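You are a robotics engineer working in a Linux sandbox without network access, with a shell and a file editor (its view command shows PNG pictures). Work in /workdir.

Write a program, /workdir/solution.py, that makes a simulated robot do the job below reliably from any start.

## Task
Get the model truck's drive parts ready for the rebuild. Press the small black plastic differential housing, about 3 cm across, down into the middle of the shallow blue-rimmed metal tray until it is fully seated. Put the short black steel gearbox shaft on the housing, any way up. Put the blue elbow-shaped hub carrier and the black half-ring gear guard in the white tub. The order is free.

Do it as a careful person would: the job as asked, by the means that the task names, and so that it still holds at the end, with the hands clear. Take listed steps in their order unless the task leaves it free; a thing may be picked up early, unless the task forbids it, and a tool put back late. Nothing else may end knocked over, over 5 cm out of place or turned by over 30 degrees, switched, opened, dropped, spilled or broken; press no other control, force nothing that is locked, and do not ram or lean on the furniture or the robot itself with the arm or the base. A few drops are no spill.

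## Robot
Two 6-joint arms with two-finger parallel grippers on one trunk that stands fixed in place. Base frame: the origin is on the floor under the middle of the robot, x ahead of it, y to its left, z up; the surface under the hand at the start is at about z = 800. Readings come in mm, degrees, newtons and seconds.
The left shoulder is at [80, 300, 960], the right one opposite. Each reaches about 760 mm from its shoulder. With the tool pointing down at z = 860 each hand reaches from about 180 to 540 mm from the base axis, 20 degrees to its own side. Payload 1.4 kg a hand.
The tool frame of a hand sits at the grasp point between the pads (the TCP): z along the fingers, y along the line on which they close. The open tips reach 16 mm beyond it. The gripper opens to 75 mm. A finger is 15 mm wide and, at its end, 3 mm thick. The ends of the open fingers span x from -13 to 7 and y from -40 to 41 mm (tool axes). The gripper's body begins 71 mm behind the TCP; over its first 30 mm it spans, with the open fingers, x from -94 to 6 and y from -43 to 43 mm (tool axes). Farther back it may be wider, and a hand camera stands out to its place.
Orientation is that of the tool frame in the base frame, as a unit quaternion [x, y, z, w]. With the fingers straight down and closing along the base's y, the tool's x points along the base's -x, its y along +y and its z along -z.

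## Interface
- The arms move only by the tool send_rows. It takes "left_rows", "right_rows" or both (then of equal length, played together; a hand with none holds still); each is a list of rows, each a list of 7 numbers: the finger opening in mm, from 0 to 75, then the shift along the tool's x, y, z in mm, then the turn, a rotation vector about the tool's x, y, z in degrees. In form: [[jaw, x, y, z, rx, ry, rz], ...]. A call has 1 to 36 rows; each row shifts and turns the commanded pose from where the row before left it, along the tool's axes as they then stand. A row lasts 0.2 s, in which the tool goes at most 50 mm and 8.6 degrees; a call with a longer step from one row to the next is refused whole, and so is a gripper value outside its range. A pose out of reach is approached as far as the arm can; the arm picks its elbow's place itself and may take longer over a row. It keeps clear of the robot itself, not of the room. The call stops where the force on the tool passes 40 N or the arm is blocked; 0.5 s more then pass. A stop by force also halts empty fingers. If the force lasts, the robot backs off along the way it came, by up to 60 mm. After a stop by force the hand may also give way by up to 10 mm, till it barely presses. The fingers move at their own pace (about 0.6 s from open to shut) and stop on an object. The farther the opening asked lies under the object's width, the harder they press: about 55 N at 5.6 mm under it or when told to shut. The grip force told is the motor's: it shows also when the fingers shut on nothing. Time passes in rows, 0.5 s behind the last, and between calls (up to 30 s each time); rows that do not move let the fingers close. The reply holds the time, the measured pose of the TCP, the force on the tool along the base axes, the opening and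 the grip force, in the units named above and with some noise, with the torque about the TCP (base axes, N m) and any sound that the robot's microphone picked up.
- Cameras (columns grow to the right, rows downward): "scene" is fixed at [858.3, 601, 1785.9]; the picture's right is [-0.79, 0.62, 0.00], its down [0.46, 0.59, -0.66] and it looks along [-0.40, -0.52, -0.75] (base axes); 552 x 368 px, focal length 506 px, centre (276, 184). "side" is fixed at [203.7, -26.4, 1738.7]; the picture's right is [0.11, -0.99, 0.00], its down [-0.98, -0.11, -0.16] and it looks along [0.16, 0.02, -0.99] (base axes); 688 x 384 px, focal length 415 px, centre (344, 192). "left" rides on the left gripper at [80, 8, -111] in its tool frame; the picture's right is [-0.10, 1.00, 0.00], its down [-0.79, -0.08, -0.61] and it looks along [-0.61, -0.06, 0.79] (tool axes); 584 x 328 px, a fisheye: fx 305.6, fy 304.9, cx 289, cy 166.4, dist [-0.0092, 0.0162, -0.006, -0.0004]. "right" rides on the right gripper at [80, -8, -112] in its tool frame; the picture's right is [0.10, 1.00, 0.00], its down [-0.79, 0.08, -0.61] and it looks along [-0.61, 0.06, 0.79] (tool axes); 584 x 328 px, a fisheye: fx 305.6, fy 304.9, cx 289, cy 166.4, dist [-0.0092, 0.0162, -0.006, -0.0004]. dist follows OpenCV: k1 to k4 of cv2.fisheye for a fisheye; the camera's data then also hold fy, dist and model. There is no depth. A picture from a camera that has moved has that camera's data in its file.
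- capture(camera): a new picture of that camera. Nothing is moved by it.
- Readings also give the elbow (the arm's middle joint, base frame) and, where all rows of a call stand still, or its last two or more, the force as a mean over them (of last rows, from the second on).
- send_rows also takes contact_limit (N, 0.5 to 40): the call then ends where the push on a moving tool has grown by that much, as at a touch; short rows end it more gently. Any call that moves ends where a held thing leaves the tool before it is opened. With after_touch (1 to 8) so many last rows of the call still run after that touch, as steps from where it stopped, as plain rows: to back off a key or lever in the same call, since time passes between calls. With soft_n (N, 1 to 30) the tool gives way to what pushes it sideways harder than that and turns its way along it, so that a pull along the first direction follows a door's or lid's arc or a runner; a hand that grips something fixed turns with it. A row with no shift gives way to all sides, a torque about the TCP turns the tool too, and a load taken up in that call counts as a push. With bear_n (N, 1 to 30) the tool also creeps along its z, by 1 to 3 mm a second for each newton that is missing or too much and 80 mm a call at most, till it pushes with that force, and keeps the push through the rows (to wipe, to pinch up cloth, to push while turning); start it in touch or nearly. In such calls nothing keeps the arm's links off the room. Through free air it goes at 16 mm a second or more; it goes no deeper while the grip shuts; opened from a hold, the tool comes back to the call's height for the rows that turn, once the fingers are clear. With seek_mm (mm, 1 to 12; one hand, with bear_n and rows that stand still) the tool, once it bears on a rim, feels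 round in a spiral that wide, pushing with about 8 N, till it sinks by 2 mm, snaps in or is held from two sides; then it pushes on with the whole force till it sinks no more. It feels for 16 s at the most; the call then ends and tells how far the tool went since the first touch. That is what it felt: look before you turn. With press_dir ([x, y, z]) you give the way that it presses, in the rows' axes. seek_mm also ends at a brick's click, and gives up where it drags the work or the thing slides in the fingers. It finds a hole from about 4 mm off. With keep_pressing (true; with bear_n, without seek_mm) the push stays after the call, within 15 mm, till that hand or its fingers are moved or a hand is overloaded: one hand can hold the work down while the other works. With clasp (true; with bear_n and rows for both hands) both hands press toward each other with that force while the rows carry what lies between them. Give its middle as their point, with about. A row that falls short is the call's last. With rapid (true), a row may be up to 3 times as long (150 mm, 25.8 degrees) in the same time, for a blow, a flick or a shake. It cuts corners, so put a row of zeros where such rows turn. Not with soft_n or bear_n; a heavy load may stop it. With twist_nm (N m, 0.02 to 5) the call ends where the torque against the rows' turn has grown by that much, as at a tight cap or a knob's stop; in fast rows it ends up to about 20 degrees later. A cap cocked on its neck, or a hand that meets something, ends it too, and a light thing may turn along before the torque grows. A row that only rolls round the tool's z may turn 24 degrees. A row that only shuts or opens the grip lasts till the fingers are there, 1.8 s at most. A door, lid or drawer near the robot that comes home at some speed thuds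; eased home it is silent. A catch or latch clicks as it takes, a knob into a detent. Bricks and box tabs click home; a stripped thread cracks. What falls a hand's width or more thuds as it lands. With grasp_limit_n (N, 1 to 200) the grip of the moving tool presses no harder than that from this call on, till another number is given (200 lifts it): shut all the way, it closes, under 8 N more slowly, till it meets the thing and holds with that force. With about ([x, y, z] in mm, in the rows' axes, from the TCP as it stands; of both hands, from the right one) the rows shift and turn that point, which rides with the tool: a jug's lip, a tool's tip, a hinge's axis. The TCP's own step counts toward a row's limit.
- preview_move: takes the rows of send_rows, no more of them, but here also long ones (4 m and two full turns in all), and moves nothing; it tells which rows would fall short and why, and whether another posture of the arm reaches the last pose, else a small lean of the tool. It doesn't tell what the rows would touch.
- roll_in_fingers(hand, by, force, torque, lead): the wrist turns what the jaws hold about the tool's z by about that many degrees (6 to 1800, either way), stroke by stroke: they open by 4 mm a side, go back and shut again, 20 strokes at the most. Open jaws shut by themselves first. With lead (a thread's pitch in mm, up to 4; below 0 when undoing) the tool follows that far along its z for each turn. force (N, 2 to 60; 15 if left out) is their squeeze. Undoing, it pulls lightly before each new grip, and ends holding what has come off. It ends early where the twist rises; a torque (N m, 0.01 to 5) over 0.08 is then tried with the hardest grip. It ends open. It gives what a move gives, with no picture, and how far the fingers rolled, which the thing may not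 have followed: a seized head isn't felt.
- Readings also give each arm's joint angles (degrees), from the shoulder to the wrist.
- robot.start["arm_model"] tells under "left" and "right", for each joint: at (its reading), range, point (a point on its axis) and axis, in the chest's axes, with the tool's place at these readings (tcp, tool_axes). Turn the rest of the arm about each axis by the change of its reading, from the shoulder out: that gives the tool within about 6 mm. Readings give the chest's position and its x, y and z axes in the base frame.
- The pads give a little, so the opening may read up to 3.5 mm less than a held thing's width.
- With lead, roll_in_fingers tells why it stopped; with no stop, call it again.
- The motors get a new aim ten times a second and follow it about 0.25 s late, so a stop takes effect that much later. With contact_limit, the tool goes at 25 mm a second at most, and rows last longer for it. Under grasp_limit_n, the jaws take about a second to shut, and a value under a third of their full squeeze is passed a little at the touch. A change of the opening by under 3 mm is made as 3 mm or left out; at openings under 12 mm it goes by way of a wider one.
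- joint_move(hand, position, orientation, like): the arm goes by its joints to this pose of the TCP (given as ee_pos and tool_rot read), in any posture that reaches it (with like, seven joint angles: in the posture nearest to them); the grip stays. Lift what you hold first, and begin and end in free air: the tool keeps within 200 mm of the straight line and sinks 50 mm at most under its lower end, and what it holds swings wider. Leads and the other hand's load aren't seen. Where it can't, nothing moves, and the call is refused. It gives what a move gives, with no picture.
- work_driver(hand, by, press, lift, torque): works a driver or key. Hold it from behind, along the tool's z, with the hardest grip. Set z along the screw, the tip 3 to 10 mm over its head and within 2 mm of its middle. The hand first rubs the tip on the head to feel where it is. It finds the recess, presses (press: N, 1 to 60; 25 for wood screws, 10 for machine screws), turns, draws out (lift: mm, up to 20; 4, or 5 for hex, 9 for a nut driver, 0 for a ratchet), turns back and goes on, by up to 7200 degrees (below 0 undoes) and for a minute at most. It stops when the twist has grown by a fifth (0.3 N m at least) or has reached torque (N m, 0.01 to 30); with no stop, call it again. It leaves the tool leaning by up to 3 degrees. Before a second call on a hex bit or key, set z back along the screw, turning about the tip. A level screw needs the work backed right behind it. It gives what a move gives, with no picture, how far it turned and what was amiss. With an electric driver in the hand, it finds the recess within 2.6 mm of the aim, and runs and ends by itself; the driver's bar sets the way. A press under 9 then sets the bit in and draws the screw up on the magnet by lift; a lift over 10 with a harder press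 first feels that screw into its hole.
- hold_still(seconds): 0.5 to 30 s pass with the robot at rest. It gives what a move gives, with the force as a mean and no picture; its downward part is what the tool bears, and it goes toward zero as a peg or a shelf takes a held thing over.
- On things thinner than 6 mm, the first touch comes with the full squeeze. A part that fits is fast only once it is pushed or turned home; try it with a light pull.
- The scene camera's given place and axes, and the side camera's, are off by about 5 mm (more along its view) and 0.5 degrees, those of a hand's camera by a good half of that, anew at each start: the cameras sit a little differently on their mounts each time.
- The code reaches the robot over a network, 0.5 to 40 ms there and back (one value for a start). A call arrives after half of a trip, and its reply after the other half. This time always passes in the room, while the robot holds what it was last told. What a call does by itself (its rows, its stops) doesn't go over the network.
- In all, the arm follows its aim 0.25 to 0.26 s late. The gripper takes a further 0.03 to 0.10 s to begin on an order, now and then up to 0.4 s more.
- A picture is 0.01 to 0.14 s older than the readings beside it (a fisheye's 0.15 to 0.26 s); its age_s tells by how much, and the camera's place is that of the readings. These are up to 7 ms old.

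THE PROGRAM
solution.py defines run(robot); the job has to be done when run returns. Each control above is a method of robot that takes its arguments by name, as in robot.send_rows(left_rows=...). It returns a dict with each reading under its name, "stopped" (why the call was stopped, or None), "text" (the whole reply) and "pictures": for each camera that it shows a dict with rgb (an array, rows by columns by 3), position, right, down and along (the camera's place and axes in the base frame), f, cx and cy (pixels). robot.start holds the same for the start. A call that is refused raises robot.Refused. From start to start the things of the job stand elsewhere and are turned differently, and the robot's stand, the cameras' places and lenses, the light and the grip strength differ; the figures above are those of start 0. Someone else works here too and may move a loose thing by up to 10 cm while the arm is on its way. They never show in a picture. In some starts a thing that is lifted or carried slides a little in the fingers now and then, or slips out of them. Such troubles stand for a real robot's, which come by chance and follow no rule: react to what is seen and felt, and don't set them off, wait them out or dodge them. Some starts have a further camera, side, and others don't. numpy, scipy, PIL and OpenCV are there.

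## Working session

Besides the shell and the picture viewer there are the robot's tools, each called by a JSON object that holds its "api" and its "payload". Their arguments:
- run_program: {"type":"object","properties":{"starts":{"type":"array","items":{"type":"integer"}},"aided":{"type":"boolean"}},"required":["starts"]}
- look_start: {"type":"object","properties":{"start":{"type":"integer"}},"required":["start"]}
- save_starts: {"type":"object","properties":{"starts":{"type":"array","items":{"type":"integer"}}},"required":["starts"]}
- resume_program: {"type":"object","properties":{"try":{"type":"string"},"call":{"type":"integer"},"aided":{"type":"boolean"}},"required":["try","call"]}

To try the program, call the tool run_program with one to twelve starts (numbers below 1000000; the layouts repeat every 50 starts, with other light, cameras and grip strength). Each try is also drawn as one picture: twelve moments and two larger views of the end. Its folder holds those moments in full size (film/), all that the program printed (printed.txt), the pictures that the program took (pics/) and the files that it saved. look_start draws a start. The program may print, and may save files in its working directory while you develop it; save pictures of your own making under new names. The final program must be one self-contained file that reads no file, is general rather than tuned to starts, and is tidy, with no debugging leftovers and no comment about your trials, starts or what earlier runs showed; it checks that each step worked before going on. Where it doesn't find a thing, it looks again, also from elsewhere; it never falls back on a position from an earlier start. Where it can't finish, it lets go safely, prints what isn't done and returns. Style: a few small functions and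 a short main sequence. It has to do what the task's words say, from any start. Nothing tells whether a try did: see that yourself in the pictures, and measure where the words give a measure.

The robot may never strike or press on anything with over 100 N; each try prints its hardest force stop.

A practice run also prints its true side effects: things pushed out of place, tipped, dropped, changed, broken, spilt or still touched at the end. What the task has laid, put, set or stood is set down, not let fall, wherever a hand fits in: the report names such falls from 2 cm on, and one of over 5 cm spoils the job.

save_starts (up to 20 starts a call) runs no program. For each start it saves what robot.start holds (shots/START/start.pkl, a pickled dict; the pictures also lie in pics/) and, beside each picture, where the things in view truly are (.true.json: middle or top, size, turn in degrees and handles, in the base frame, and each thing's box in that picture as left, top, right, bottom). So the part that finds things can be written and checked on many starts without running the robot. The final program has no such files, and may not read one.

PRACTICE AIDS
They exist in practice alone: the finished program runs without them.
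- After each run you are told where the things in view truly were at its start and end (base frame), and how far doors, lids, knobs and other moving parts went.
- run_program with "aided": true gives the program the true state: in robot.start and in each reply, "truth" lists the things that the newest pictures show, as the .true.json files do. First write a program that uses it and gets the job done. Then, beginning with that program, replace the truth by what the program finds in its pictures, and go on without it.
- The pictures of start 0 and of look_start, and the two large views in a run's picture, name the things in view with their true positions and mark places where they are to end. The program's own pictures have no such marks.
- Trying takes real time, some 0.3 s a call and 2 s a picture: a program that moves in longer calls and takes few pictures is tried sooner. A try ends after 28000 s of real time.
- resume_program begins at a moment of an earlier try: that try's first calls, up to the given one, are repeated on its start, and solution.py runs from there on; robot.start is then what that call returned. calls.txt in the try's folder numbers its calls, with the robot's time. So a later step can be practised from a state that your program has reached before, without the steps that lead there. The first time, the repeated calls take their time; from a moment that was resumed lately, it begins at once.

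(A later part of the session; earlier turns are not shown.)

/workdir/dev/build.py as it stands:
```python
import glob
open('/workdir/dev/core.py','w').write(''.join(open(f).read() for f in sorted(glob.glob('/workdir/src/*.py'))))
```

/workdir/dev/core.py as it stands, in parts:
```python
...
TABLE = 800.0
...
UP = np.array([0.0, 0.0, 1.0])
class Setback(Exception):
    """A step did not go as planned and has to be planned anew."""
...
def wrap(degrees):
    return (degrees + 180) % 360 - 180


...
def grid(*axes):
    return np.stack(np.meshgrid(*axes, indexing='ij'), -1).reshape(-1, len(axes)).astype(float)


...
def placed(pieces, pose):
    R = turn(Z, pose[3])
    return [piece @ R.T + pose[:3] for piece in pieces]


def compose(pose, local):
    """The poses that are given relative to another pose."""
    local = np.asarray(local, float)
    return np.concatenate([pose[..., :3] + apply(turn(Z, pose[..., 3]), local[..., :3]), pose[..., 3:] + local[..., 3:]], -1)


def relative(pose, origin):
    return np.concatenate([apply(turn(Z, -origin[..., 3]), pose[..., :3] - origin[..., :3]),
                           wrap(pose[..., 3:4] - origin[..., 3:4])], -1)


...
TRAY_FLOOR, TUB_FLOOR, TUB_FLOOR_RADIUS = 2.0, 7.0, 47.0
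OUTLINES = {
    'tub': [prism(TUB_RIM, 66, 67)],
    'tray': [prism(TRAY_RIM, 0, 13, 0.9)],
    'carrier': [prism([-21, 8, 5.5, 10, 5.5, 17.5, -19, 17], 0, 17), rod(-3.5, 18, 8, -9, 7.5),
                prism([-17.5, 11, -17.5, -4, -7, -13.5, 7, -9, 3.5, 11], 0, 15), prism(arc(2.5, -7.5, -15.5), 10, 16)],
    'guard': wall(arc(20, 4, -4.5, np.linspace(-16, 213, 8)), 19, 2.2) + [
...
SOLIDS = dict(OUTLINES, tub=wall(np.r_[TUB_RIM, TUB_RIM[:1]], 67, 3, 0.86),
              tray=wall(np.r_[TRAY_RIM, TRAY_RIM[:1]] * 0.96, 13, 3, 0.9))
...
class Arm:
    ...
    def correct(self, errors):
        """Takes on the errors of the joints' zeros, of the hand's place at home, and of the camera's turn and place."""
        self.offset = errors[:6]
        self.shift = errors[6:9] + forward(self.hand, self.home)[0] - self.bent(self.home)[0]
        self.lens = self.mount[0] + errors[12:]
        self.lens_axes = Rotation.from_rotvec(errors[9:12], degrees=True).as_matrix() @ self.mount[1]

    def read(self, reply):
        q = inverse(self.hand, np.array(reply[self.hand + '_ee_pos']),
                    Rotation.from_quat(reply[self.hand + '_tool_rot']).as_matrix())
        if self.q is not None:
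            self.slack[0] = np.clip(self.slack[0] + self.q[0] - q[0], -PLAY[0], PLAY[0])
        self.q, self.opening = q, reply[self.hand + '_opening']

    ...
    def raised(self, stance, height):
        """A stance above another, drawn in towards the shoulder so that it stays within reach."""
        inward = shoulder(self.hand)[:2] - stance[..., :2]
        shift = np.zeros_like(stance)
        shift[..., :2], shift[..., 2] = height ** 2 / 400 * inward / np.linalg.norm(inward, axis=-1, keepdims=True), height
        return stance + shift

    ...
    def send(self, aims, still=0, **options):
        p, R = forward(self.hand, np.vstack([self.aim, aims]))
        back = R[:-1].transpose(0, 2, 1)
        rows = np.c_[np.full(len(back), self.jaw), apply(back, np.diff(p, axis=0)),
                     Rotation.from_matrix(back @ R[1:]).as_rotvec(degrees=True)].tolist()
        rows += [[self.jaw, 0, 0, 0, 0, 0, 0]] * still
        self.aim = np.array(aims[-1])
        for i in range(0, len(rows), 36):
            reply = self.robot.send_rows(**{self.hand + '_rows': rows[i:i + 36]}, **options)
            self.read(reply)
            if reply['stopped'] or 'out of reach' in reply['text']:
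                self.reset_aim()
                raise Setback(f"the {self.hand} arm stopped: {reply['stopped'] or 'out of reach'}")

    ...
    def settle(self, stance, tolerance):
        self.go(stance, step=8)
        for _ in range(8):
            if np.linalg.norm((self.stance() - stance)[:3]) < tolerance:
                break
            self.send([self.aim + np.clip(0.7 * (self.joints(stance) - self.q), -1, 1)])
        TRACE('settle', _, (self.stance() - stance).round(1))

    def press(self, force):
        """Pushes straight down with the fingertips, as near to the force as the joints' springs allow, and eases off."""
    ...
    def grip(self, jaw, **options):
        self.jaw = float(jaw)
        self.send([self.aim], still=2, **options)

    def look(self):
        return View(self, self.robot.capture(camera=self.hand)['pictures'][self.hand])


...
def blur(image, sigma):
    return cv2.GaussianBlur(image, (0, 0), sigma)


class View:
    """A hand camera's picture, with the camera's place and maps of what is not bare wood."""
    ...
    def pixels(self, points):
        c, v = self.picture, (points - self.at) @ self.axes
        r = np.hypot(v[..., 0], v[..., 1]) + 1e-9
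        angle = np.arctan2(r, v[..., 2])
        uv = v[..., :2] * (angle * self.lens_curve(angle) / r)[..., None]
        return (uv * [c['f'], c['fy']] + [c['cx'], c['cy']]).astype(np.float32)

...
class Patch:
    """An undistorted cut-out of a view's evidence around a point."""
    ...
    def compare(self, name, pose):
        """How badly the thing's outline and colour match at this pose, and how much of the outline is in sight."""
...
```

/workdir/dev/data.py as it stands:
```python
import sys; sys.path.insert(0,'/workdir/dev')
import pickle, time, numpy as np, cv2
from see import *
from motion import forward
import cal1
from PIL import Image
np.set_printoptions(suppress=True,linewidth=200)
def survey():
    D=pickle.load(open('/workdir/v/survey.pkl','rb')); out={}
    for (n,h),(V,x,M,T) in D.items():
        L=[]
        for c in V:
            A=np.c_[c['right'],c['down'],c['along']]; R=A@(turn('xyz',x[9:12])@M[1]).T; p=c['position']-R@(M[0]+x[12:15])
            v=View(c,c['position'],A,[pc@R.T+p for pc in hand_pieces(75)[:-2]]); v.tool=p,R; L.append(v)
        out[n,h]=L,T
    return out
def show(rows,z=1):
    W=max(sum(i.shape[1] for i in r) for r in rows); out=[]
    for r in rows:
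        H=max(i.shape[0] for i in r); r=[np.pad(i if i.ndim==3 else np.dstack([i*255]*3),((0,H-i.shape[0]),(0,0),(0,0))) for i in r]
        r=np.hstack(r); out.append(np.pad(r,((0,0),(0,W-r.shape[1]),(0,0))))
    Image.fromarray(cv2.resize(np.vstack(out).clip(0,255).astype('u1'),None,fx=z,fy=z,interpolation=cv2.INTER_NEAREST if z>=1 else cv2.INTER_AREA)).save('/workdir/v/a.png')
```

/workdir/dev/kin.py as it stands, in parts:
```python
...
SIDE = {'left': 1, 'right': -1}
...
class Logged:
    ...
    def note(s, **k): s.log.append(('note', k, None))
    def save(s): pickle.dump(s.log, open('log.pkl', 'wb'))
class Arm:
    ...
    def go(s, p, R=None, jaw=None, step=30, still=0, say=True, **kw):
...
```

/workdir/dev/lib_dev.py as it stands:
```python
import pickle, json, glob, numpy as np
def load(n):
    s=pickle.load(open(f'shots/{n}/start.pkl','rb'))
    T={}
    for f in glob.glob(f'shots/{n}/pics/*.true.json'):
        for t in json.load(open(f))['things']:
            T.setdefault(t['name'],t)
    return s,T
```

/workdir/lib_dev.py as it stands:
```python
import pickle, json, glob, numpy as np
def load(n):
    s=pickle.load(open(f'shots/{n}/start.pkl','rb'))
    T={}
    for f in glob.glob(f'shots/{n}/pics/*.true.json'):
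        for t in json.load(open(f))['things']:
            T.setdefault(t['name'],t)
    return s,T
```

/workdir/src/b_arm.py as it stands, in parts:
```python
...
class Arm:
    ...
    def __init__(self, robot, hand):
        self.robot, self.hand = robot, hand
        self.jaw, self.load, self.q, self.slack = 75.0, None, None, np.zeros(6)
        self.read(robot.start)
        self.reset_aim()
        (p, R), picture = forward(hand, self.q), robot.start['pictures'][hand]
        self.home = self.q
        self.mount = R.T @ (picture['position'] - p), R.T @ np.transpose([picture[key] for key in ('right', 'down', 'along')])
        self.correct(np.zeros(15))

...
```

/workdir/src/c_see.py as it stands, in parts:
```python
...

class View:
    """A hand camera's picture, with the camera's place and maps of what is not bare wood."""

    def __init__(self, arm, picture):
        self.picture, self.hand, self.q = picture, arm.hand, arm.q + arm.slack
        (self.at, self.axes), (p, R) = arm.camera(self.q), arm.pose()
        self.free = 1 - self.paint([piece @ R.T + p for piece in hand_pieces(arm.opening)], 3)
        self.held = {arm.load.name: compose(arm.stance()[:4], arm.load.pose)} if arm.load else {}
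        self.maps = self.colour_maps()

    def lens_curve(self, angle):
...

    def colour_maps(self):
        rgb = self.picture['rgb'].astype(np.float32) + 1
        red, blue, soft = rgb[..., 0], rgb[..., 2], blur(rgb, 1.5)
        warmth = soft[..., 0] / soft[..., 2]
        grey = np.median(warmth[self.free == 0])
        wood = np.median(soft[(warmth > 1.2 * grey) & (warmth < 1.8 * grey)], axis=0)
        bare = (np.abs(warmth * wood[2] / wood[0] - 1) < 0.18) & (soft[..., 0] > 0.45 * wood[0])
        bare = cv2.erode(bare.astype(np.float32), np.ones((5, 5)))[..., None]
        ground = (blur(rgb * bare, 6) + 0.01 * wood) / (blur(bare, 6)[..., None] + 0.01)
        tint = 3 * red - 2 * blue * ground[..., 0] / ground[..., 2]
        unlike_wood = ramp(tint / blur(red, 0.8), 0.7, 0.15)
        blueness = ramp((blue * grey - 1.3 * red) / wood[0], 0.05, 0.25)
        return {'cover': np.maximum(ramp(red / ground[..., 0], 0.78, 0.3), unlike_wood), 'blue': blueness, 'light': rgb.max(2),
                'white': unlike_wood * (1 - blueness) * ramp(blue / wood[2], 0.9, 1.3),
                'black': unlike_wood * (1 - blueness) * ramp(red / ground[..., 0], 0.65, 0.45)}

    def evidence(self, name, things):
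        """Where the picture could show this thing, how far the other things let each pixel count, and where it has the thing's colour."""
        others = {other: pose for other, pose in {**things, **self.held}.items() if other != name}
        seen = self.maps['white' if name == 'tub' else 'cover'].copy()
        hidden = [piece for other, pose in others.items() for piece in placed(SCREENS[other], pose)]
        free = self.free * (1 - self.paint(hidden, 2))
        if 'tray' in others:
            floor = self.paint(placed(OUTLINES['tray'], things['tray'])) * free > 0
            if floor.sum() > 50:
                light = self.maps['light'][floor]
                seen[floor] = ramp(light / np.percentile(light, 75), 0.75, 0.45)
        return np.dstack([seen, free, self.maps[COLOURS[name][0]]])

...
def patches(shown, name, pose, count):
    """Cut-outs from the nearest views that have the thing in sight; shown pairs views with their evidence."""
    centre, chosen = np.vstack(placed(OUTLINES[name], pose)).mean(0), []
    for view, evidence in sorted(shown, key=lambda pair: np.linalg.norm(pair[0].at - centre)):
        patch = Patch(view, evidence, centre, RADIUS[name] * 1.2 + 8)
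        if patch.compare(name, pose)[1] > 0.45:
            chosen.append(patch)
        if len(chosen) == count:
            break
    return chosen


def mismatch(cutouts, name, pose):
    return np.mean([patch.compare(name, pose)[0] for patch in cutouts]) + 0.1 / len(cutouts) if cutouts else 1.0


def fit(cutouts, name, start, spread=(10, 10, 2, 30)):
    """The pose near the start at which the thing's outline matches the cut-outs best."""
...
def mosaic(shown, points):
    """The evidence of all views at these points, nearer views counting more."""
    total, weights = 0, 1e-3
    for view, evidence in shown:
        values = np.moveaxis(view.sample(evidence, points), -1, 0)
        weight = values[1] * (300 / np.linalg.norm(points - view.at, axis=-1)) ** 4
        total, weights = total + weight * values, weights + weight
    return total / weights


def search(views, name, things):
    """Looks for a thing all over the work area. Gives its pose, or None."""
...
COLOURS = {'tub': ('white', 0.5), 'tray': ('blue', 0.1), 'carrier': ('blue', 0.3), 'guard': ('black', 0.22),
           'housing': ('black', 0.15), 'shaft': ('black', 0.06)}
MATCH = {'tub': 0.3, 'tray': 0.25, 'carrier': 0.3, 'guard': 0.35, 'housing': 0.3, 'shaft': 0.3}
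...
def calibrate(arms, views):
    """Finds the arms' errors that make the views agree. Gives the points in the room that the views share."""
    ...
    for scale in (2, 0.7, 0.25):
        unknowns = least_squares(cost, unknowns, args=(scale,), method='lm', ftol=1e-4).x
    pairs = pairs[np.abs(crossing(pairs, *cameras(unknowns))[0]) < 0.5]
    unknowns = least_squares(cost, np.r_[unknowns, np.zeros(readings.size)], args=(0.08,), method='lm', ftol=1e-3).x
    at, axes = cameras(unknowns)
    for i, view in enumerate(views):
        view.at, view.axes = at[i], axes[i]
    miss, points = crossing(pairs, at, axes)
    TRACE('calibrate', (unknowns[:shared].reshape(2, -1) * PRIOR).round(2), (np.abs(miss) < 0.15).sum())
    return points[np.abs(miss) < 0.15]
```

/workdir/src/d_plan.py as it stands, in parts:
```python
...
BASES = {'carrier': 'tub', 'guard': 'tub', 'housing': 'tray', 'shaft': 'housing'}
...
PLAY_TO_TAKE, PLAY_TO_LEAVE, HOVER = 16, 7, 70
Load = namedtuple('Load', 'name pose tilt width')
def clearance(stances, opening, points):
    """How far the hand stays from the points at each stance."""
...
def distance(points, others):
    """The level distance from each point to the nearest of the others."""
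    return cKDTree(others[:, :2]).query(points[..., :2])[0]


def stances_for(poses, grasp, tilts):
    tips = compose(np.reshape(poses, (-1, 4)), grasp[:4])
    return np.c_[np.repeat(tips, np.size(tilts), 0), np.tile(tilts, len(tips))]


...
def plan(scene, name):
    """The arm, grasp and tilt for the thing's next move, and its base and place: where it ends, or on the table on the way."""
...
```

```bash
cd /workdir; cat > src/e_job.py <<'E'


# ---------------------------------------------------------------- the job

# Stances of the left hand; the right hand's are their mirror images.
PARKED = np.array([290, 390, 940, 20, 0])
SURVEY = np.array([(330, 230, 967, -30, 0), (230, 100, 957, -50, -5), (300, -10, 937, -15, 5), (420, -40, 937, 10, 20),
                   (500, 40, 937, -40, 20), (480, 160, 947, -90, 10), (380, 130, 917, -130, 5), (350, 50, 910, -75, 25),
                   (430, 80, 910, -25, 35), (400, 100, 910, 40, 10), (450, 150, 927, 0, 10), (300, 150, 910, 10, 20)])
GRIP_FORCE = 14


def mirrored(arm, stance):
    return stance * [1, SIDE[arm.hand], 1, SIDE[arm.hand], 1]


class Scene:
    """The arms, and what is known about the table."""

    def __init__(self, robot):
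        self.arms = [Arm(robot, hand) for hand in SIDE]
        self.things, self.stowed, self.views = {}, {}, []
        self.clutter, self.level, self.pressed = np.zeros((0, 3)), TABLE, False

    def obstacles(self, name=None):
        pieces = [placed(SOLIDS[other], pose) for other, pose in self.things.items() if other != name]
        if 'tub' in self.things:
            pieces += [placed(SOLIDS[other], compose(self.things['tub'], pose)) for other, pose in self.stowed.items()]
        return np.vstack([self.clutter, *map(edge_points, pieces)])

    def missing(self):
        held = [arm.load.name for arm in self.arms if arm.load]
        return [name for name in OUTLINES if name not in [*self.things, *self.stowed, *held]]


def travel(scene, arm, stance):
    """Takes the hand to a stance by the lowest way that clears everything, with the other hand out of the way."""
    for other in scene.arms:
        if other is not arm and np.linalg.norm((other.stance() - mirrored(other, PARKED))[:3]) > 30:
            glide(scene, other, mirrored(other, PARKED))
    glide(scene, arm, stance)


def glide(scene, arm, stance):
    start, points = arm.stance(), scene.obstacles()
    for height in range(int(TABLE + 45), 950, 15):
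        corners = [arm.raised(end, max(height - end[2], 0)) for end in (start, stance)]
        route = arm.route(corners)
        route = route[route[:, 2] > height - 3]
        under = points[distance(points, route) < 55] if len(route) else points[:0]
        if clearance(route, 40, points).min(initial=50) > 18 and under[:, 2].max(initial=0) < route[:, 2].min(initial=height) - 28:
            break
    arm.go([*corners, stance], still=2)


def look_around(scene, arm, stances):
    for stance in stances:
        travel(scene, arm, mirrored(arm, stance))
        yield arm.look()


def find_missing(scene, views):
    for name in scene.missing():
        pose = search(views, name, scene.things)
        if pose is not None:
            scene.things[name] = pose


def map_clutter(scene, views, points):
    """Notes what else covers the table, and the points that rise above it there."""
    shown = [(view, view.evidence('clutter', scene.things)) for view in views]
    cells = grid(range(150, 830, 8), range(-420, 420, 8), [TABLE])
    cells = cells[mosaic(shown, cells[None])[0][0] > 0.7] + 6 * UP
    points = points[(points[:, 2] > TABLE + 12) & (points[:, 2] < TABLE + 200) & (points[:, 0] > 450)]
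    points = points[(distance(points, cells) < 6) & (cKDTree(points).query(points, 3)[0][:, 2] < 12)]
    known = scene.obstacles()
    scene.clutter = np.vstack([part[distance(part, known) > 10] for part in (cells, points)])


def survey(scene):
    """Looks over the table with both hands, calibrates the arms, and finds the things."""
    views = []
    for arm in scene.arms:
        arm.grip(4)
    for arm in scene.arms:
        views += look_around(scene, arm, SURVEY)
    points = calibrate(scene.arms, views)
    find_missing(scene, views)
    map_clutter(scene, views, points)
    TRACE('survey', scene)


def look_again(scene):
    """Finds things that are not where they were: in the last picture, or else from all round."""
    find_missing(scene, scene.views[-1:])
    views = []
    for arm in sorted(scene.arms, key=lambda arm: arm.stance()[0], reverse=True):
        if scene.missing():
            views += look_around(scene, arm, SURVEY[2::2] if arm.hand == 'left' else SURVEY[2::2])
            find_missing(scene, views)
    if scene.missing():
        raise Setback('cannot see the ' + ' or the '.join(scene.missing()))


def refit(scene, name, views, start, spread=(5, 5, 0.5, 15)):
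    """The pose near the start that the views give a thing, or None if the last of them does not show it there."""
    shown = [(view, view.evidence(name, scene.things)) for view in views]
    cutouts = [patch for pair in shown for patch in patches([pair], name, start, 1)]
    pose = fit(cutouts, name, start, spread)
    score = mismatch(cutouts[-1:], name, pose)
    TRACE('refit', name, start, pose, score, cutouts)
    return pose if score < MATCH[name] + 0.1 else None


def locate(scene, arm, name):
    """Takes a further picture and updates the thing's pose from all pictures of this approach."""
    scene.views.append(arm.look())
    old = scene.things.pop(name)
    new = refit(scene, name, scene.views, old)
    if new is not None:
        scene.things[name] = new
    if new is None or np.linalg.norm((new - old)[:2]) > 10:
        raise Setback(f'the {name} is not where it was')


def approach(scene, arm, guide, target, heights):
    """Comes down on a stance in stages; before each, a look at the guiding thing corrects the target."""
    scene.views = []
    travel(scene, arm, arm.raised(target(), heights[0]))
    for height in heights[1:]:
        if guide:
            locate(scene, arm, guide)
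        arm.go(arm.raised(target(), height), step=15, still=2)
    arm.settle(target() + [0, 0, heights[-1], 0, 0], 1.5)
    arm.settle(target(), 0.8)


def check_load(scene, arm):
    """Looks at what the hand holds and notes how it lies in the fingers."""
    here, view = arm.stance()[:4], arm.look()
    pose = refit(scene, arm.load.name, [view], view.held[arm.load.name], (3, 3, 0.3, 10))
    TRACE('load', arm, pose)
    if pose is not None:
        arm.load = arm.load._replace(pose=relative(pose, here))


def pick(scene, arm, name, grasp, tilt):
    arm.jaw = grasp[4] + PLAY_TO_TAKE
    approach(scene, arm, name, lambda: stances_for(scene.things[name], grasp, tilt)[0], (HOVER, 25, 6))
    arm.grip(0, grasp_limit_n=GRIP_FORCE)
    TRACE('gripped', arm, name, grasp)
    scene.things.pop(name)
    if abs(arm.opening - grasp[4]) > 5:
        arm.grip(grasp[4] + PLAY_TO_TAKE)
        raise Setback(f'missed the {name}')
    arm.load = Load(name, relative(np.zeros(4), grasp), tilt, grasp[4])
    arm.go(arm.raised(arm.stance(), 30), step=12, still=2)
    check_load(scene, arm)


def place(scene, arm, base, pose):
    """Sets the load down at a pose that is given relative to a base, or to the room if there is none."""
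    name = arm.load.name

    def end():
        return compose(scene.things[base], pose) if base else pose

    def target():
        return stances_for(end(), relative(np.zeros(4), arm.load.pose), arm.load.tilt)[0]

    approach(scene, arm, base, target, (88 - pose[2] + TUB_FLOOR, 6) if base == 'tub' else (HOVER, 30, 6))
    TRACE('placed', arm, name)
    if base == 'tray':
        arm.press(28)
        scene.pressed = True
    arm.grip(arm.load.width + PLAY_TO_LEAVE)
    arm.load = None
    if base == 'tub':
        scene.stowed[name] = pose * [1, 1, 0, 1] + [0, 0, TUB_FLOOR, 0]
    else:
        scene.things[name] = end()
    bottom, scene.views = arm.stance(), []
    arm.go([arm.raised(bottom, height) for height in (20, 45, 90 if base == 'tub' else 50)], step=15, still=2)
    TRACE('released', arm, name)
    if base != 'tub':
        locate(scene, arm, name)


def is_done(scene, name):
    if BASES[name] == 'tub':
        return name in scene.stowed
    if name not in scene.things or BASES[name] not in scene.things:
        return False
    x, y, z, _ = relative(scene.things[name], scene.things[BASES[name]])
    return scene.pressed and np.hypot(x, y) < (4 if name == 'housing' else 8)


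def advance(scene, name):
    """Brings the thing one move nearer to its place."""
    look_again(scene)
    arm, grasp, tilt, base, pose = plan(scene, name)
    if not arm.load:
        pick(scene, arm, name, grasp, tilt)
    place(scene, arm, base, pose)


def run(robot):
    scene = Scene(robot)
    survey(scene)
    for name in ('guard', 'carrier', 'housing', 'shaft'):
        for _ in range(5):
            if is_done(scene, name):
                break
            try:
                advance(scene, name)
            except Setback as setback:
                print(setback)
    for arm in scene.arms:
        glide(scene, arm, mirrored(arm, PARKED))
E
python - <<'E'
s=open('/workdir/src/c_see.py').read()
s=s.replace("return np.dstack([seen, free, self.maps[COLOURS[name][0]]])","return np.dstack([seen, free, self.maps[COLOURS.get(name, ['cover'])[0]]])")
s=s.replace("    centre, chosen = np.vstack","    centre, chosen = np.vstack")
open('/workdir/src/c_see.py','w').write(s)
E
cat > dev/wrap.py <<'E'
"""dev wrapper: logs, truth comparison"""
import sys; sys.path.insert(0,'/workdir/dev')
import build, core, pickle, time, traceback, numpy as np
from kin import Logged
np.set_printoptions(suppress=True,linewidth=220,precision=1)
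TN={'tub':('screw tub',0),'tray':('blue parts tray top',0),'carrier':('blue hub carrier',0),'guard':('gear guard',0),'housing':('differential housing',-45),'shaft':('gearbox shaft',-58)}
def truth(r):
    T={t['name']+(' top' if 'top' in t else ''):t for t in r.get('truth',[])}; out={}
    for k,(n,dy) in TN.items():
        if n in T: t=T[n]; P=t.get('centre',t.get('top')); out[k]=np.array([P[0],P[1],t['foot_top_z'][0] if 'centre' in t else P[2]-2,t['yaw']+dy,t.get('tilt',0)],float)
    return out
class Robot(Logged):
    def __init__(s,r): super().__init__(r); s.T=truth(r.start); s.n=0; s.pics=0; s.last=r.start
    def __getattr__(s,n):
        f=Logged.__getattr__(s,n)
        def g(**k):
            r=f(**k); s.n+=1
            if n=='capture': s.T.update(truth(r)); s.pics+=1
            else:
                s.last=r
                ex=[l for l in r['text'].split('\n') if not l.startswith(('t:','left','right','chest'))and l.strip()]
                if ex and (r['stopped'] or any(w in ' '.join(ex) for w in ('ound','lick','hud'))): print('  !',s.n,r['stopped'],' '.join(ex)[:200])
            return r
        return g
def err(robot,name,p):
    if name not in robot.T or p is None: return ''
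    t=robot.T[name]; e=p-t[:4]; e[3]=core.wrap(e[3]) if name!='tub' else 0
    return f'err {e} tilt {t[4]:.0f}'
def tracer(robot):
    def T(k,*a):
        tag=f'c{robot.n} p{robot.pics-1}'
        if k=='survey':
            sc=a[0]; print(tag,'survey',len(sc.clutter),*[f'\n   {n} {p} {err(robot,n,p)}' for n,p in sc.things.items()]); robot.note(kind='survey',things=dict(sc.things),clutter=sc.clutter)
        elif k=='calibrate': robot.note(kind='cal',errors=a[0])
        elif k=='search': print(tag,'search',a[0],[(round(float(s),2),p.round().tolist()) for s,p in a[1][:2]]) if robot.pics>24 else None
        elif k=='plan': print(tag,'PLAN',a[0],round(a[1],1),a[2].hand,*a[3:])
        elif k=='refit':
            print(tag,' refit',a[0],'d',a[2]-a[1],'s %.2f'%a[3],len(a[4]),err(robot,a[0],a[2])); robot.note(kind='refit',name=a[0],start=a[1],pose=a[2],truth=dict(robot.T))
        elif k=='settle':
            if a[0]>=7: print(tag,' unsettled',a[1])
        elif k=='gripped': print(tag,' gripped',a[0].opening)
        elif k=='pressed': print(tag,' pressed %.0f'%a[1],robot.last[a[0].hand+'_force'])
        elif k=='load': print(tag,' load',None if a[1] is None else core.relative(a[1],a[0].stance()[:4])-a[0].load.pose)
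        elif k=='released' and robot.T:
            robot.T.update(truth(robot.r.capture(camera='scene')));robot.n+=1; b=core.BASES[a[1]]
            print(tag,' released',a[1],'rel',core.relative(robot.T[a[1]][:4],robot.T[b][:4]),'tilt',robot.T[a[1]][4])
    return T
def run(robot,main=None):
    robot=Robot(robot); core.TRACE=tracer(robot); t0=time.time()
    try: (main or core.run)(robot)
    except Exception: traceback.print_exc(file=sys.stdout)
    finally: robot.save(); print('calls',robot.n,'pics',robot.pics,'t',robot.last['t'],'real %.0f'%(time.time()-t0))
E
cat > solution.py <<'E'
import sys; sys.path.insert(0,'/workdir/dev')
from wrap import run
E
sed -i 's/(unknowns\[:shared\].reshape(2, -1) \* PRIOR).round(2)/unknowns[:shared].reshape(2, -1) * PRIOR/' src/c_see.py
python -c "import solution"
```

```text
(no output)
```

{"api": "run_program", "payload": {"starts": [2], "aided": true}}

```text
start 2: the program ran to its end; ended at 89 s after 52 calls; force stops 0; side effects: none; picture: runs/020_start2/film.png
truly, at the start (base frame, mm): differential housing middle [356.0, 207.0, 806.0], turned 151.0 degrees; blue parts tray top [489.0, 49.0, 802.0], turned 144.0 degrees; gearbox shaft middle [249.0, -86.0, 805.0], turned 48.0 degrees; blue hub carrier middle [219.0, 28.0, 808.0], turned 137.0 degrees; screw tub middle [492.0, -93.0, 834.0], turned 52.0 degrees; gear guard middle [567.0, 177.0, 810.0], turned 97.0 degrees; 8 mm socket screw middle [515.0, 324.0, 804.0], turned -90.0 degrees; swollen battery pack middle [525.0, -300.0, 815.0], turned -85.0 degrees; wire offcut middle [530.0, 265.0, 804.0], turned -90.0 degrees; front right wheel hub middle [517.0, 409.0, 854.0], turned to 0.0 degrees (shut 0.0, open 360.0); outer pack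 socket middle [576.0, 308.0, 806.0], turned -16.0 degrees; wire offcut middle [570.0, 246.0, 804.0], turned -90.0 degrees; black battery lead middle [593.0, 386.0, 852.0]; red battery lead middle [599.0, 384.0, 853.0]; slanted shim middle [625.0, 360.0, 804.0], turned -108.0 degrees; wide wedge shim middle [631.0, 343.0, 804.0], turned -90.0 degrees
truly, at the end (base frame, mm): differential housing middle [356.0, 207.0, 806.0], turned 151.0 degrees; blue parts tray top [489.0, 49.0, 802.0], turned 144.0 degrees; gearbox shaft middle [249.0, -86.0, 805.0], turned 48.0 degrees; blue hub carrier middle [219.0, 28.0, 808.0], turned 137.0 degrees; screw tub middle [492.0, -93.0, 834.0], turned 52.0 degrees; gear guard middle [567.0, 177.0, 810.0], turned 97.0 degrees; front right wheel hub middle [517.0, 409.0, 854.0], turned to 0.0 degrees (shut 0.0, open 360.0); swollen battery pack middle [525.0, -300.0, 815.0], turned -85.0 degrees; blue parts tray middle [489.0, 45.0, 806.0], turned 164.0 degrees; wire offcut middle [530.0, 265.0, 804.0], turned -90.0 degrees; 12 mm socket screw middle [512.0, 567.0, 804.0], turned -90.0 degrees; black battery lead middle [593.0, 386.0, 852.0]; red battery lead middle [599.0, 384.0, 853.0]; black power lead middle [594.0, 484.0, 873.0]; red power lead middle [599.0, 477.0, 877.0]; outer pack socket middle [576.0, 308.0, 806.0], turned -16.0 degrees
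truly, parts that move: front right wheel hub turns from 0 (shut) to 360 (open) degrees: 0 at the start, 0 to 0 on the way, 0 at the end; steering wheel turns from -35 (shut) to 35 (open) degrees: -0 at the start, -0 to -0 on the way, -0 at the end; transmitter power switch slides from 0 (shut) to 8 (open) mm: 0 at the start, 0 to 0 on the way, 0 at the end; throttle trigger slides from 0 (shut) to 12 (open) mm: -0 at the start, -0 to -0 on the way, -0 at the end
c52 p23 survey 3527 
   tray [485.3  50.1 800.5 144.5] err [-3.7  1.1  0.5  0.5] tilt 0 
   carrier [216.3  28.6 803.9 138. ] err [-2.7  0.6  3.9  1. ] tilt 0 
   guard [565.8 178.8 796.8  93.7] err [-1.2  1.8 -3.2 -3.3] tilt 0 
   housing [353.8 207.8 800.6 104.4] err [-2.2  0.8  0.6 -1.6] tilt 0 
   shaft [247.  -86.4 801.9 706.7] err [-2.  -0.4  1.9 -3.3] tilt 0
Traceback (most recent call last):
  File "/workdir/dev/wrap.py", line 50, in run
    try: (main or core.run)(robot)
         ~~~~~~~~~~~~~~~~~~^^^^^^^
  File "/workdir/dev/core.py", line 893, in run
    advance(scene, name)
    ~~~~~~~^^^^^^^^^^^^^
  File "/workdir/dev/core.py", line 878, in advance
    look_again(scene)
    ~~~~~~~~~~^^^^^^^
  File "/workdir/dev/core.py", line 773, in look_again
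    find_missing(scene, scene.views[-1:])
    ~~~~~~~~~~~~^^^^^^^^^^^^^^^^^^^^^^^^^
  File "/workdir/dev/core.py", line 742, in find_missing
    pose = search(views, name, scene.things)
  File "/workdir/dev/core.py", line 485, in search
    (seen, _, colour), size = mosaic(shown, points), RADIUS[name] / 9
    ^^^^^^^^^^^^^^^^^
TypeError: cannot unpack non-iterable float object
calls 52 pics 24 t 88.7 real 125
```

```bash
cd /workdir; cat > dev/rep.py <<'E'
"""replay a wrap log offline: views (with calibration as in the run), truth at each picture"""
import sys; sys.path.insert(0,'/workdir/dev')
import build, core, pickle, time
from core import *
from wrap import truth
from data import show
np.set_printoptions(suppress=True,linewidth=220,precision=1)
core.TRACE=lambda *a:None
class R: pass
def replay(run,survey=True):
    L=pickle.load(open(f'/workdir/runs/{run}/log.pkl','rb')); r=R(); r.start=L[0][2]; arms={h:Arm(r,h) for h in SIDE}; V=[]; T=truth(r.start); notes=[]
    cal=[k['errors'] for n,k,_ in L if n=='note' and k['kind']=='cal']
    if cal:
        for a,e in zip(arms.values(),cal[0]): a.correct(e)
    for n,k,rep in L:
        if n=='send_rows':
            for h,a in arms.items():
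                if h+'_rows' in k: a.read(rep)
        if n=='capture' and k['camera'] in SIDE:
            h=k['camera']; T={**T,**truth(rep)}; v=View(arms[h],rep['pictures'][h]); v.T=T; v.stance=arms[h].stance(); v.tool=arms[h].pose(); v.opening=arms[h].opening; V.append(v)
        if n=='note': notes.append((len(V)-1,k))
    return arms,V,notes
def gam(im,g=.65): return (255*(im/255)**g)
def outline(v,pieces,im,z=1,col=(255,0,0),off=(0,0)):
    for pc in pieces:
        cv2.polylines(im,[cv2.convexHull((((v.pixels(pc)-off)+.5)*z-.5).round().astype(np.int32))],True,col,1)
def crop(v,centre,r=40,size=240,draw=(),key=None):
    c=v.pixels(np.array(centre,float)); h=int(r*305/np.linalg.norm(centre-v.at)); x0,y0=(c-h).astype(int)
    src=gam(v.picture['rgb']).astype('u1') if key is None else (np.dstack([key]*3)*255).astype('u1')
    z=size/(2*h); im=cv2.warpAffine(src,np.array([[z,0,(-x0+.5)*z-.5],[0,z,(-y0+.5)*z-.5]]),(size,size),flags=cv2.INTER_CUBIC)
    for pcs,col in draw: outline(v,pcs,im,z,col,(x0,y0))
    return im
E
python - <<'E'
import sys; sys.path.insert(0,'/workdir/dev')
from rep import *
arms,V,N=replay('020_start2')
def tr(k,*a): print(k,[(round(s,2),p) for s,p in a[1]])
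core.TRACE=tr
search(V,'tub',{})
p=V[0].T['tub'][:4]
vs=sorted(V,key=lambda v:np.linalg.norm(v.at-p[:3]-67*UP))[:12]
print([(np.round(Patch(v,v.evidence('tub',{}),p[:3]+67*UP,76).compare('tub',p),2).tolist()) for v in vs])
rows=[[crop(v,p[:3]+67*UP,80,150,[(placed(OUTLINES['tub'],p),(255,0,0))],key=k(v)) for v in vs[i:i+6]] for i in (0,6) for k in (lambda v:None,lambda v:v.maps['white']*v.free)]
show(rows)
E
```

```text
search [(np.float32(0.41), array([490.4, -92.6, 798.8, -15.5])), (np.float32(0.65), array([ 217.2, -346. ,  814.1,   36.7])), (np.float32(0.74), array([ 315.7, -441.2,  777. ,    8.8])), (np.float32(0.75), array([ 551.1, -295.2,  755.7,   17.7])), (np.float32(0.85), array([ 830.5,  301.8,  821.8, -116.9]))]
[[0.18000000715255737, 0.36000001430511475], [0.03999999910593033, 0.5299999713897705], [0.07999999821186066, 0.8899999856948853], [1.2899999618530273, 0.6000000238418579], [0.05999999865889549, 0.7699999809265137], [0.07000000029802322, 0.6499999761581421], [0.17000000178813934, 0.7799999713897705], [0.029999999329447746, 0.8299999833106995], [0.019999999552965164, 0.5600000023841858], [0.05000000074505806, 1.0], [0.019999999552965164, 1.0], [0.10999999940395355, 1.0]]
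```

View /workdir/v/a.png

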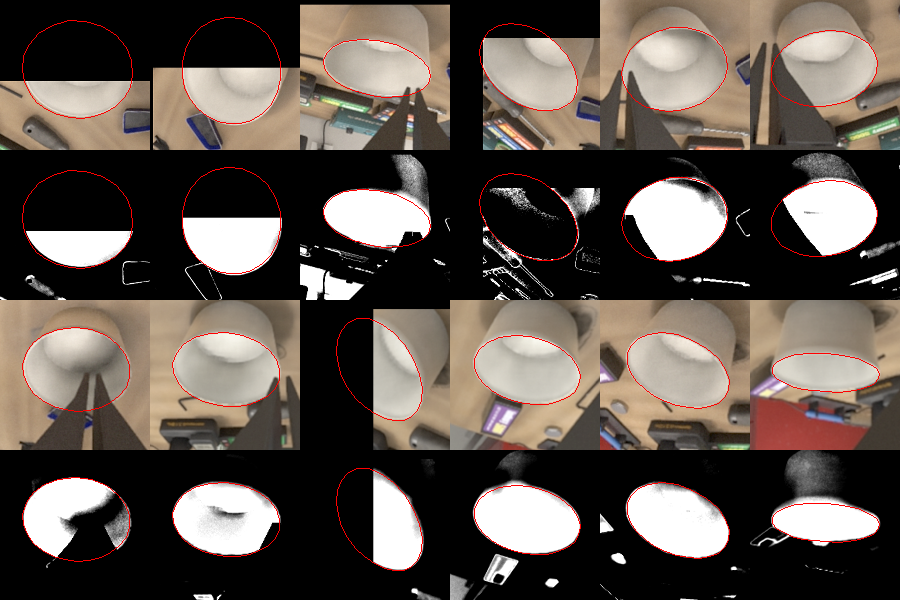

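```bash
cd /workdir; python - <<'E'
import sys; sys.path.insert(0,'/workdir/dev')
from rep import *
np.set_printoptions(precision=2)
def st(rgb,free):
    rgb=rgb.astype(np.float32)+1; soft=blur(rgb,1.5); warmth=soft[...,0]/soft[...,2]; grey=np.median(warmth[free==0])
    wood=np.median(soft[(warmth>1.2*grey)&(warmth<1.8*grey)],axis=0)
    return grey,wood[0]/wood[2],wood[0],np.median(soft[...,0][free==0])
for run in ('020_start2','018_start0','018_start5'):
    arms,V,N=replay(run)
    A=np.array([st(v.picture['rgb'],v.free) for v in V]); print(run); print(A.T[:2]); print(A.T[2:].round())
print('start pictures')
from lib_dev import load
for n in range(40):
    s,_=load(n); r=R(); r.start=s; out=[]
    for h in SIDE:
        v=View(Arm(r,h),s['pictures'][h]); g,w,b,f=st(v.picture['rgb'],v.free); out+=[g,w,w/g,b]
    print(n,np.array(out),end='\n' if n%2 else '   ')
E
```

```text
020_start2
[[1.1  1.08 1.09 1.23 1.23 1.21 1.29 1.53 1.4  1.21 1.17 1.13 1.19 1.19 1.16 1.26 1.36 1.44 1.34 1.66 1.51 1.26 1.23 1.21]
 [1.68 1.64 1.68 1.65 1.68 1.62 1.66 2.11 1.75 1.65 1.61 1.67 1.78 1.75 1.77 1.73 1.77 1.81 1.77 2.1  1.85 1.82 1.79 1.82]]
[[131. 123. 122. 140. 144. 139. 136.  57. 143. 128. 141. 123. 137. 136. 141. 142. 125. 137. 142.  40. 138. 132. 140. 132.]
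 [ 42.  50.  40.  36.  39.  36.  34.  28.  32.  36.  41.  35.  39.  39.  48.  43.  40.  35.  50.  31.  37.  40.  45.  38.]]
018_start0
[[1.15 1.15 1.13 1.22 1.26 1.27 1.34 1.41 1.32 1.22 1.19 1.15 1.19 1.19 1.18 1.23 1.31 1.36 1.27 1.44 1.35 1.22 1.19 1.18]
 [1.7  1.69 1.69 1.65 1.67 1.65 1.67 1.76 1.69 1.67 1.63 1.72 1.68 1.68 1.71 1.67 1.75 1.76 1.66 1.78 1.78 1.71 1.71 1.73]]
[[150. 140. 150. 157. 149. 144. 150. 163. 162. 154. 145. 151. 176. 157. 152. 145. 147. 138. 168. 162. 159. 160. 152. 153.]
 [ 56.  53.  54.  46.  44.  41.  41.  39.  44.  50.  49.  51.  57.  51.  53.  52.  49.  46.  57.  48.  51.  57.  59.  54.]]
018_start5
[[1.14 1.16 1.14 1.25 1.26 1.3  1.37 1.43 1.32 1.25 1.18 1.17 1.15 1.16 1.16 1.21 1.32 1.35 1.28 1.41 1.34 1.21 1.18 1.17]
 [1.7  1.69 1.72 1.71 1.72 1.71 1.75 1.79 1.73 1.7  1.65 1.73 1.72 1.73 1.74 1.7  1.76 1.76 1.7  1.78 1.8  1.75 1.75 1.76]]
[[120. 108. 122. 130. 143. 118. 126. 131. 125. 122. 134. 111. 156. 138. 137. 153. 126. 144. 155. 150. 140. 154. 144. 148.]
 [ 42.  39.  40.  37.  40.  34.  34.  32.  33.  35.  42.  34.  45.  39.  41.  49.  37.  42.  45.  39.  37.  50.  51.  45.]]
start pictures
0 [  1.16   1.7    1.46 153.13   1.22   1.73   1.42 151.88]   1 [  1.19   1.71   1.44 155.68   1.34   1.73   1.29 153.79]
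2 [  1.13   1.65   1.47 128.63   1.29   1.81   1.4  123.71]   3 [  1.27   1.82   1.44 140.7    1.31   1.84   1.4  138.95]
4 [  0.91   1.38   1.52 144.     1.12   1.65   1.47 135.26]   5 [  1.17   1.71   1.46 122.16   1.19   1.75   1.47 132.25]
6 [  1.22   1.71   1.4  162.59   1.36   1.88   1.38 166.25]   7 [  1.38   1.93   1.4  152.76   1.75   2.31   1.32 154.47]
8 [  1.3    1.86   1.44 136.13   1.34   1.77   1.32 151.07]   9 [  1.17   1.74   1.49 115.65   1.27   1.84   1.44 119.2 ]
10 [  1.15   1.72   1.5  133.72   1.14   1.74   1.53 152.38]   11 [  1.01   1.51   1.5  125.22   1.35   1.87   1.38 147.4 ]
12 [  1.     1.53   1.52 115.57   1.1    1.69   1.54 110.56]   13 [  1.2    1.76   1.46 139.44   1.42   1.86   1.31 130.16]
14 [  1.18   1.73   1.47 139.53   1.27   1.83   1.44 147.01]   15 [  1.09   1.63   1.49 140.87   1.25   1.7    1.36 118.57]
16 [  1.1    1.63   1.48 143.72   1.3    1.78   1.37 139.01]   17 [  1.11   1.65   1.49 139.69   1.28   1.87   1.47 134.24]
18 [  1.12   1.68   1.5  134.24   1.23   1.71   1.39 134.03]   19 [  1.24   1.76   1.42 112.17   1.3    1.77   1.36 131.39]
20 [  1.17   1.71   1.46 128.87   1.24   1.75   1.42 154.44]   21 [  1.03   1.52   1.48 132.01   1.17   1.66   1.42 110.89]
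22 [  1.28   1.81   1.42 118.94   1.24   1.76   1.42 136.18]   23 [  1.13   1.65   1.46 139.35   1.1    1.61   1.47 119.14]
24 [  0.94   1.46   1.56 121.83   0.99   1.55   1.56 156.65]   25 [  1.15   1.73   1.51 136.51   1.14   1.74   1.52 158.14]
26 [  0.98   1.52   1.54 158.23   1.15   1.73   1.5  143.25]   27 [  1.01   1.53   1.52 113.56   1.01   1.59   1.58 125.33]
28 [  1.28   1.87   1.46 133.71   1.43   1.8    1.26 130.51]   29 [  1.09   1.62   1.49 141.8    1.17   1.7    1.46 131.4 ]
30 [  1.24   1.84   1.49 106.61   1.11   1.64   1.47 119.72]   31 [  1.25   1.81   1.45 134.09   1.32   1.84   1.39 106.57]
32 [  1.41   2.     1.41 139.89   1.49   2.01   1.35 119.56]   33 [  1.19   1.74   1.47 126.38   1.13   1.72   1.53 157.76]
34 [  1.25   1.81   1.44 133.39   1.09   1.62   1.48 123.28]   35 [  1.25   1.81   1.45 137.1    1.34   1.83   1.37 117.69]
36 [  1.31   1.81   1.38 151.27   1.29   1.77   1.37 154.91]   37 [  1.3    1.87   1.44 108.37   1.21   1.73   1.43 126.26]
38 [  1.19   1.71   1.44 127.05   1.2    1.68   1.4  132.47]   39 [  1.11   1.64   1.47 126.07   1.2    1.75   1.45 119.72]
```

```bash
cd /workdir; python - <<'E'
s=open('src/c_see.py').read()
s=s.replace('''class View:
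''','''def wood_warmth(picture):
    """The ratio of red to blue that a camera gives the table, which fills most of its first picture."""
    red, _, blue = blur(picture['rgb'].astype(np.float32) + 1, 1.5).reshape(-1, 3).T
    warmth = (red / blue)[red > np.percentile(red, 40)]
    counts, edges = np.histogram(np.log(warmth), 24, (0.15, 1.1))
    return np.median(warmth[np.abs(np.log(warmth) - edges[counts.argmax()] - 0.02) < 0.1])


class View:
''')
s=s.replace('''        self.maps = self.colour_maps()
''','''        self.maps = self.colour_maps(arm.warmth)
''')
s=s.replace('''    def colour_maps(self):
        rgb''','''    def colour_maps(self, usual):
        rgb''')
s=s.replace('''        warmth = soft[..., 0] / soft[..., 2]
        grey = np.median(warmth[self.free == 0])
        wood = np.median(soft[(warmth > 1.2 * grey) & (warmth < 1.8 * grey)], axis=0)
''','''        warmth, grey = soft[..., 0] / soft[..., 2], usual / 1.45
        wood = np.median(soft[(np.abs(warmth / usual - 1) < 0.1) & (soft[..., 0] > 60)], axis=0)
''')
s=s.replace("    total, weights = 0, 1e-3\n","    total, weights = np.zeros((3, *points.shape[:-1]), np.float32), 1e-3\n")
open('src/c_see.py','w').write(s)
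s=open('src/b_arm.py').read()
s=s.replace("        self.home = self.q\n","        self.home, self.warmth = self.q, wood_warmth(picture)\n")
open('src/b_arm.py','w').write(s)
E
python - <<'E'
import sys; sys.path.insert(0,'/workdir/dev')
from rep import *
np.set_printoptions(precision=2)
from lib_dev import load
print(np.array([[wood_warmth(load(n)[0]['pictures'][h]) for n in range(40)] for h in SIDE]))
E
python dev/t_find.py 2>&1 | tail -8
```

```text
[[1.71 1.73 1.66 1.83 1.38 1.7  1.7  1.95 1.86 1.76 1.73 1.52 1.54 1.79 1.75 1.61 1.63 1.66 1.69 1.73 1.73 1.51 1.81 1.66 1.45 1.72 1.5  1.56 1.9  1.62 1.89 1.82 2.01 1.76 1.81 1.84 1.83 1.86 1.71 1.64]
 [1.73 1.72 1.81 1.86 1.66 1.74 1.85 2.31 1.77 1.82 1.71 1.86 1.65 1.85 1.82 1.73 1.79 1.84 1.68 1.8  1.75 1.7  1.77 1.59 1.5  1.72 1.7  1.59 1.79 1.71 1.64 1.83 1.93 1.73 1.64 1.84 1.79 1.77 1.72 1.73]]
0 tub 0.06/-/0.45 -1.2 -1.6 -1.3   0|tray 0.07/-/0.55 -1.3 -1.6 -0.7   0|carr 0.07/-/0.64 -2.6 -0.9 -0.2   0|guar 0.06/-/0.51 -0.5 -1.2 -2.6   0|hous 0.09/-/0.51 -2.1 -0.3  1.1  -1|shaf 0.12/-/0.42 -2.1 -0.9 -1.0  -4| 3.7 6.6
1 tub 0.06/-/0.50 -0.8  1.4 -2.2   0|tray 0.04/-/0.54 -3.0  0.7 -2.1   1|carr 0.06/-/0.86 -2.0  0.8 -0.2   0|guar 0.07/-/0.39 -1.9  1.4 -2.8   0|hous 0.09/-/0.38 -2.1  0.3  0.0  -1|shaf 0.08/-/0.73 -1.4  1.6  0.1  -4| 2.7 5.9
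2 tub 0.09/-/0.70 -0.4  0.9 -1.2   0|tray 0.07/-/0.45 -2.6  0.7 -0.9   0|carr 0.12/-/0.55 -2.3  0.7  3.4   0|guar 0.17/-/0.38 -1.9  1.4 -2.8  -3|hous 0.06/-/0.57 -2.4  0.7  0.2  -1|shaf 0.09/-/0.65 -1.7 -0.2  1.4  -3| 4.8 7.7
3 tub 0.07/-/0.55  0.1  1.5 -3.1   0|tray 0.04/-/0.47 -0.5  1.3 -2.8   1|carr 0.07/-/0.64 -0.9 -1.3  1.6  -1|guar 0.07/-/0.53 -1.0  1.6 -3.9   0|hous 0.08/-/0.62 -1.7  0.2  1.0  -1|shaf 0.12/-/0.33  0.6  0.5 -1.3  -3| 3.9 7.2
4 tub 0.11/-/0.56 -1.3  2.3 -0.8   0|tray 0.04/-/0.52 -3.0  3.2 -1.7  -1|carr 0.07/-/0.83 -2.2  3.3  3.1   0|guar 0.06/-/0.38 -2.4  3.7 -0.4  -1|hous 0.09/-/0.49 -2.0  2.2  1.2   0|shaf 0.11/-/0.63 -1.8  2.1 -2.1  -3| 5.1 7.6
5 tub 0.07/-/0.65 -1.7  1.1 -1.8   0|tray 0.05/-/0.59 -2.1 -0.5 -1.5   1|carr 0.07/-/0.96 -1.6 -0.4  2.1   0|guar 0.08/-/0.46 -2.4  0.6 -3.4   0|hous 0.08/-/0.55 -2.0 -0.1  3.1   0|shaf 0.09/-/0.45 -2.1  0.8 -0.1  -3| 4.4 7.4
6 tub 0.06/-/0.63 -0.2 -0.4 -1.4   0|tray 0.06/-/0.57 -0.1 -0.4 -2.6   0|carr 0.07/-/0.89  0.7  0.4 -0.6   0|guar 0.06/-/0.44  2.0  1.2 -4.2  -1|hous 0.09/-/0.54 -0.6  0.6 -0.9  -1|shaf 0.11/-/0.62 -0.6 -0.2 -1.4  -4| 5.0 7.5
7 tub 0.10/-/0.69 -0.5 -0.6  0.2   0|tray 0.04/-/0.37 -0.4 -1.4 -0.3   1|carr 0.07/-/0.59 -0.4 -1.7  1.5   1|guar 0.08/-/0.50 -1.0 -0.2 -2.5   0|hous 0.07/-/0.45 -0.8 -0.4  1.8  -1|shaf 0.10/-/0.53 -0.5 -1.1 -0.0  -3| 4.3 6.8
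```

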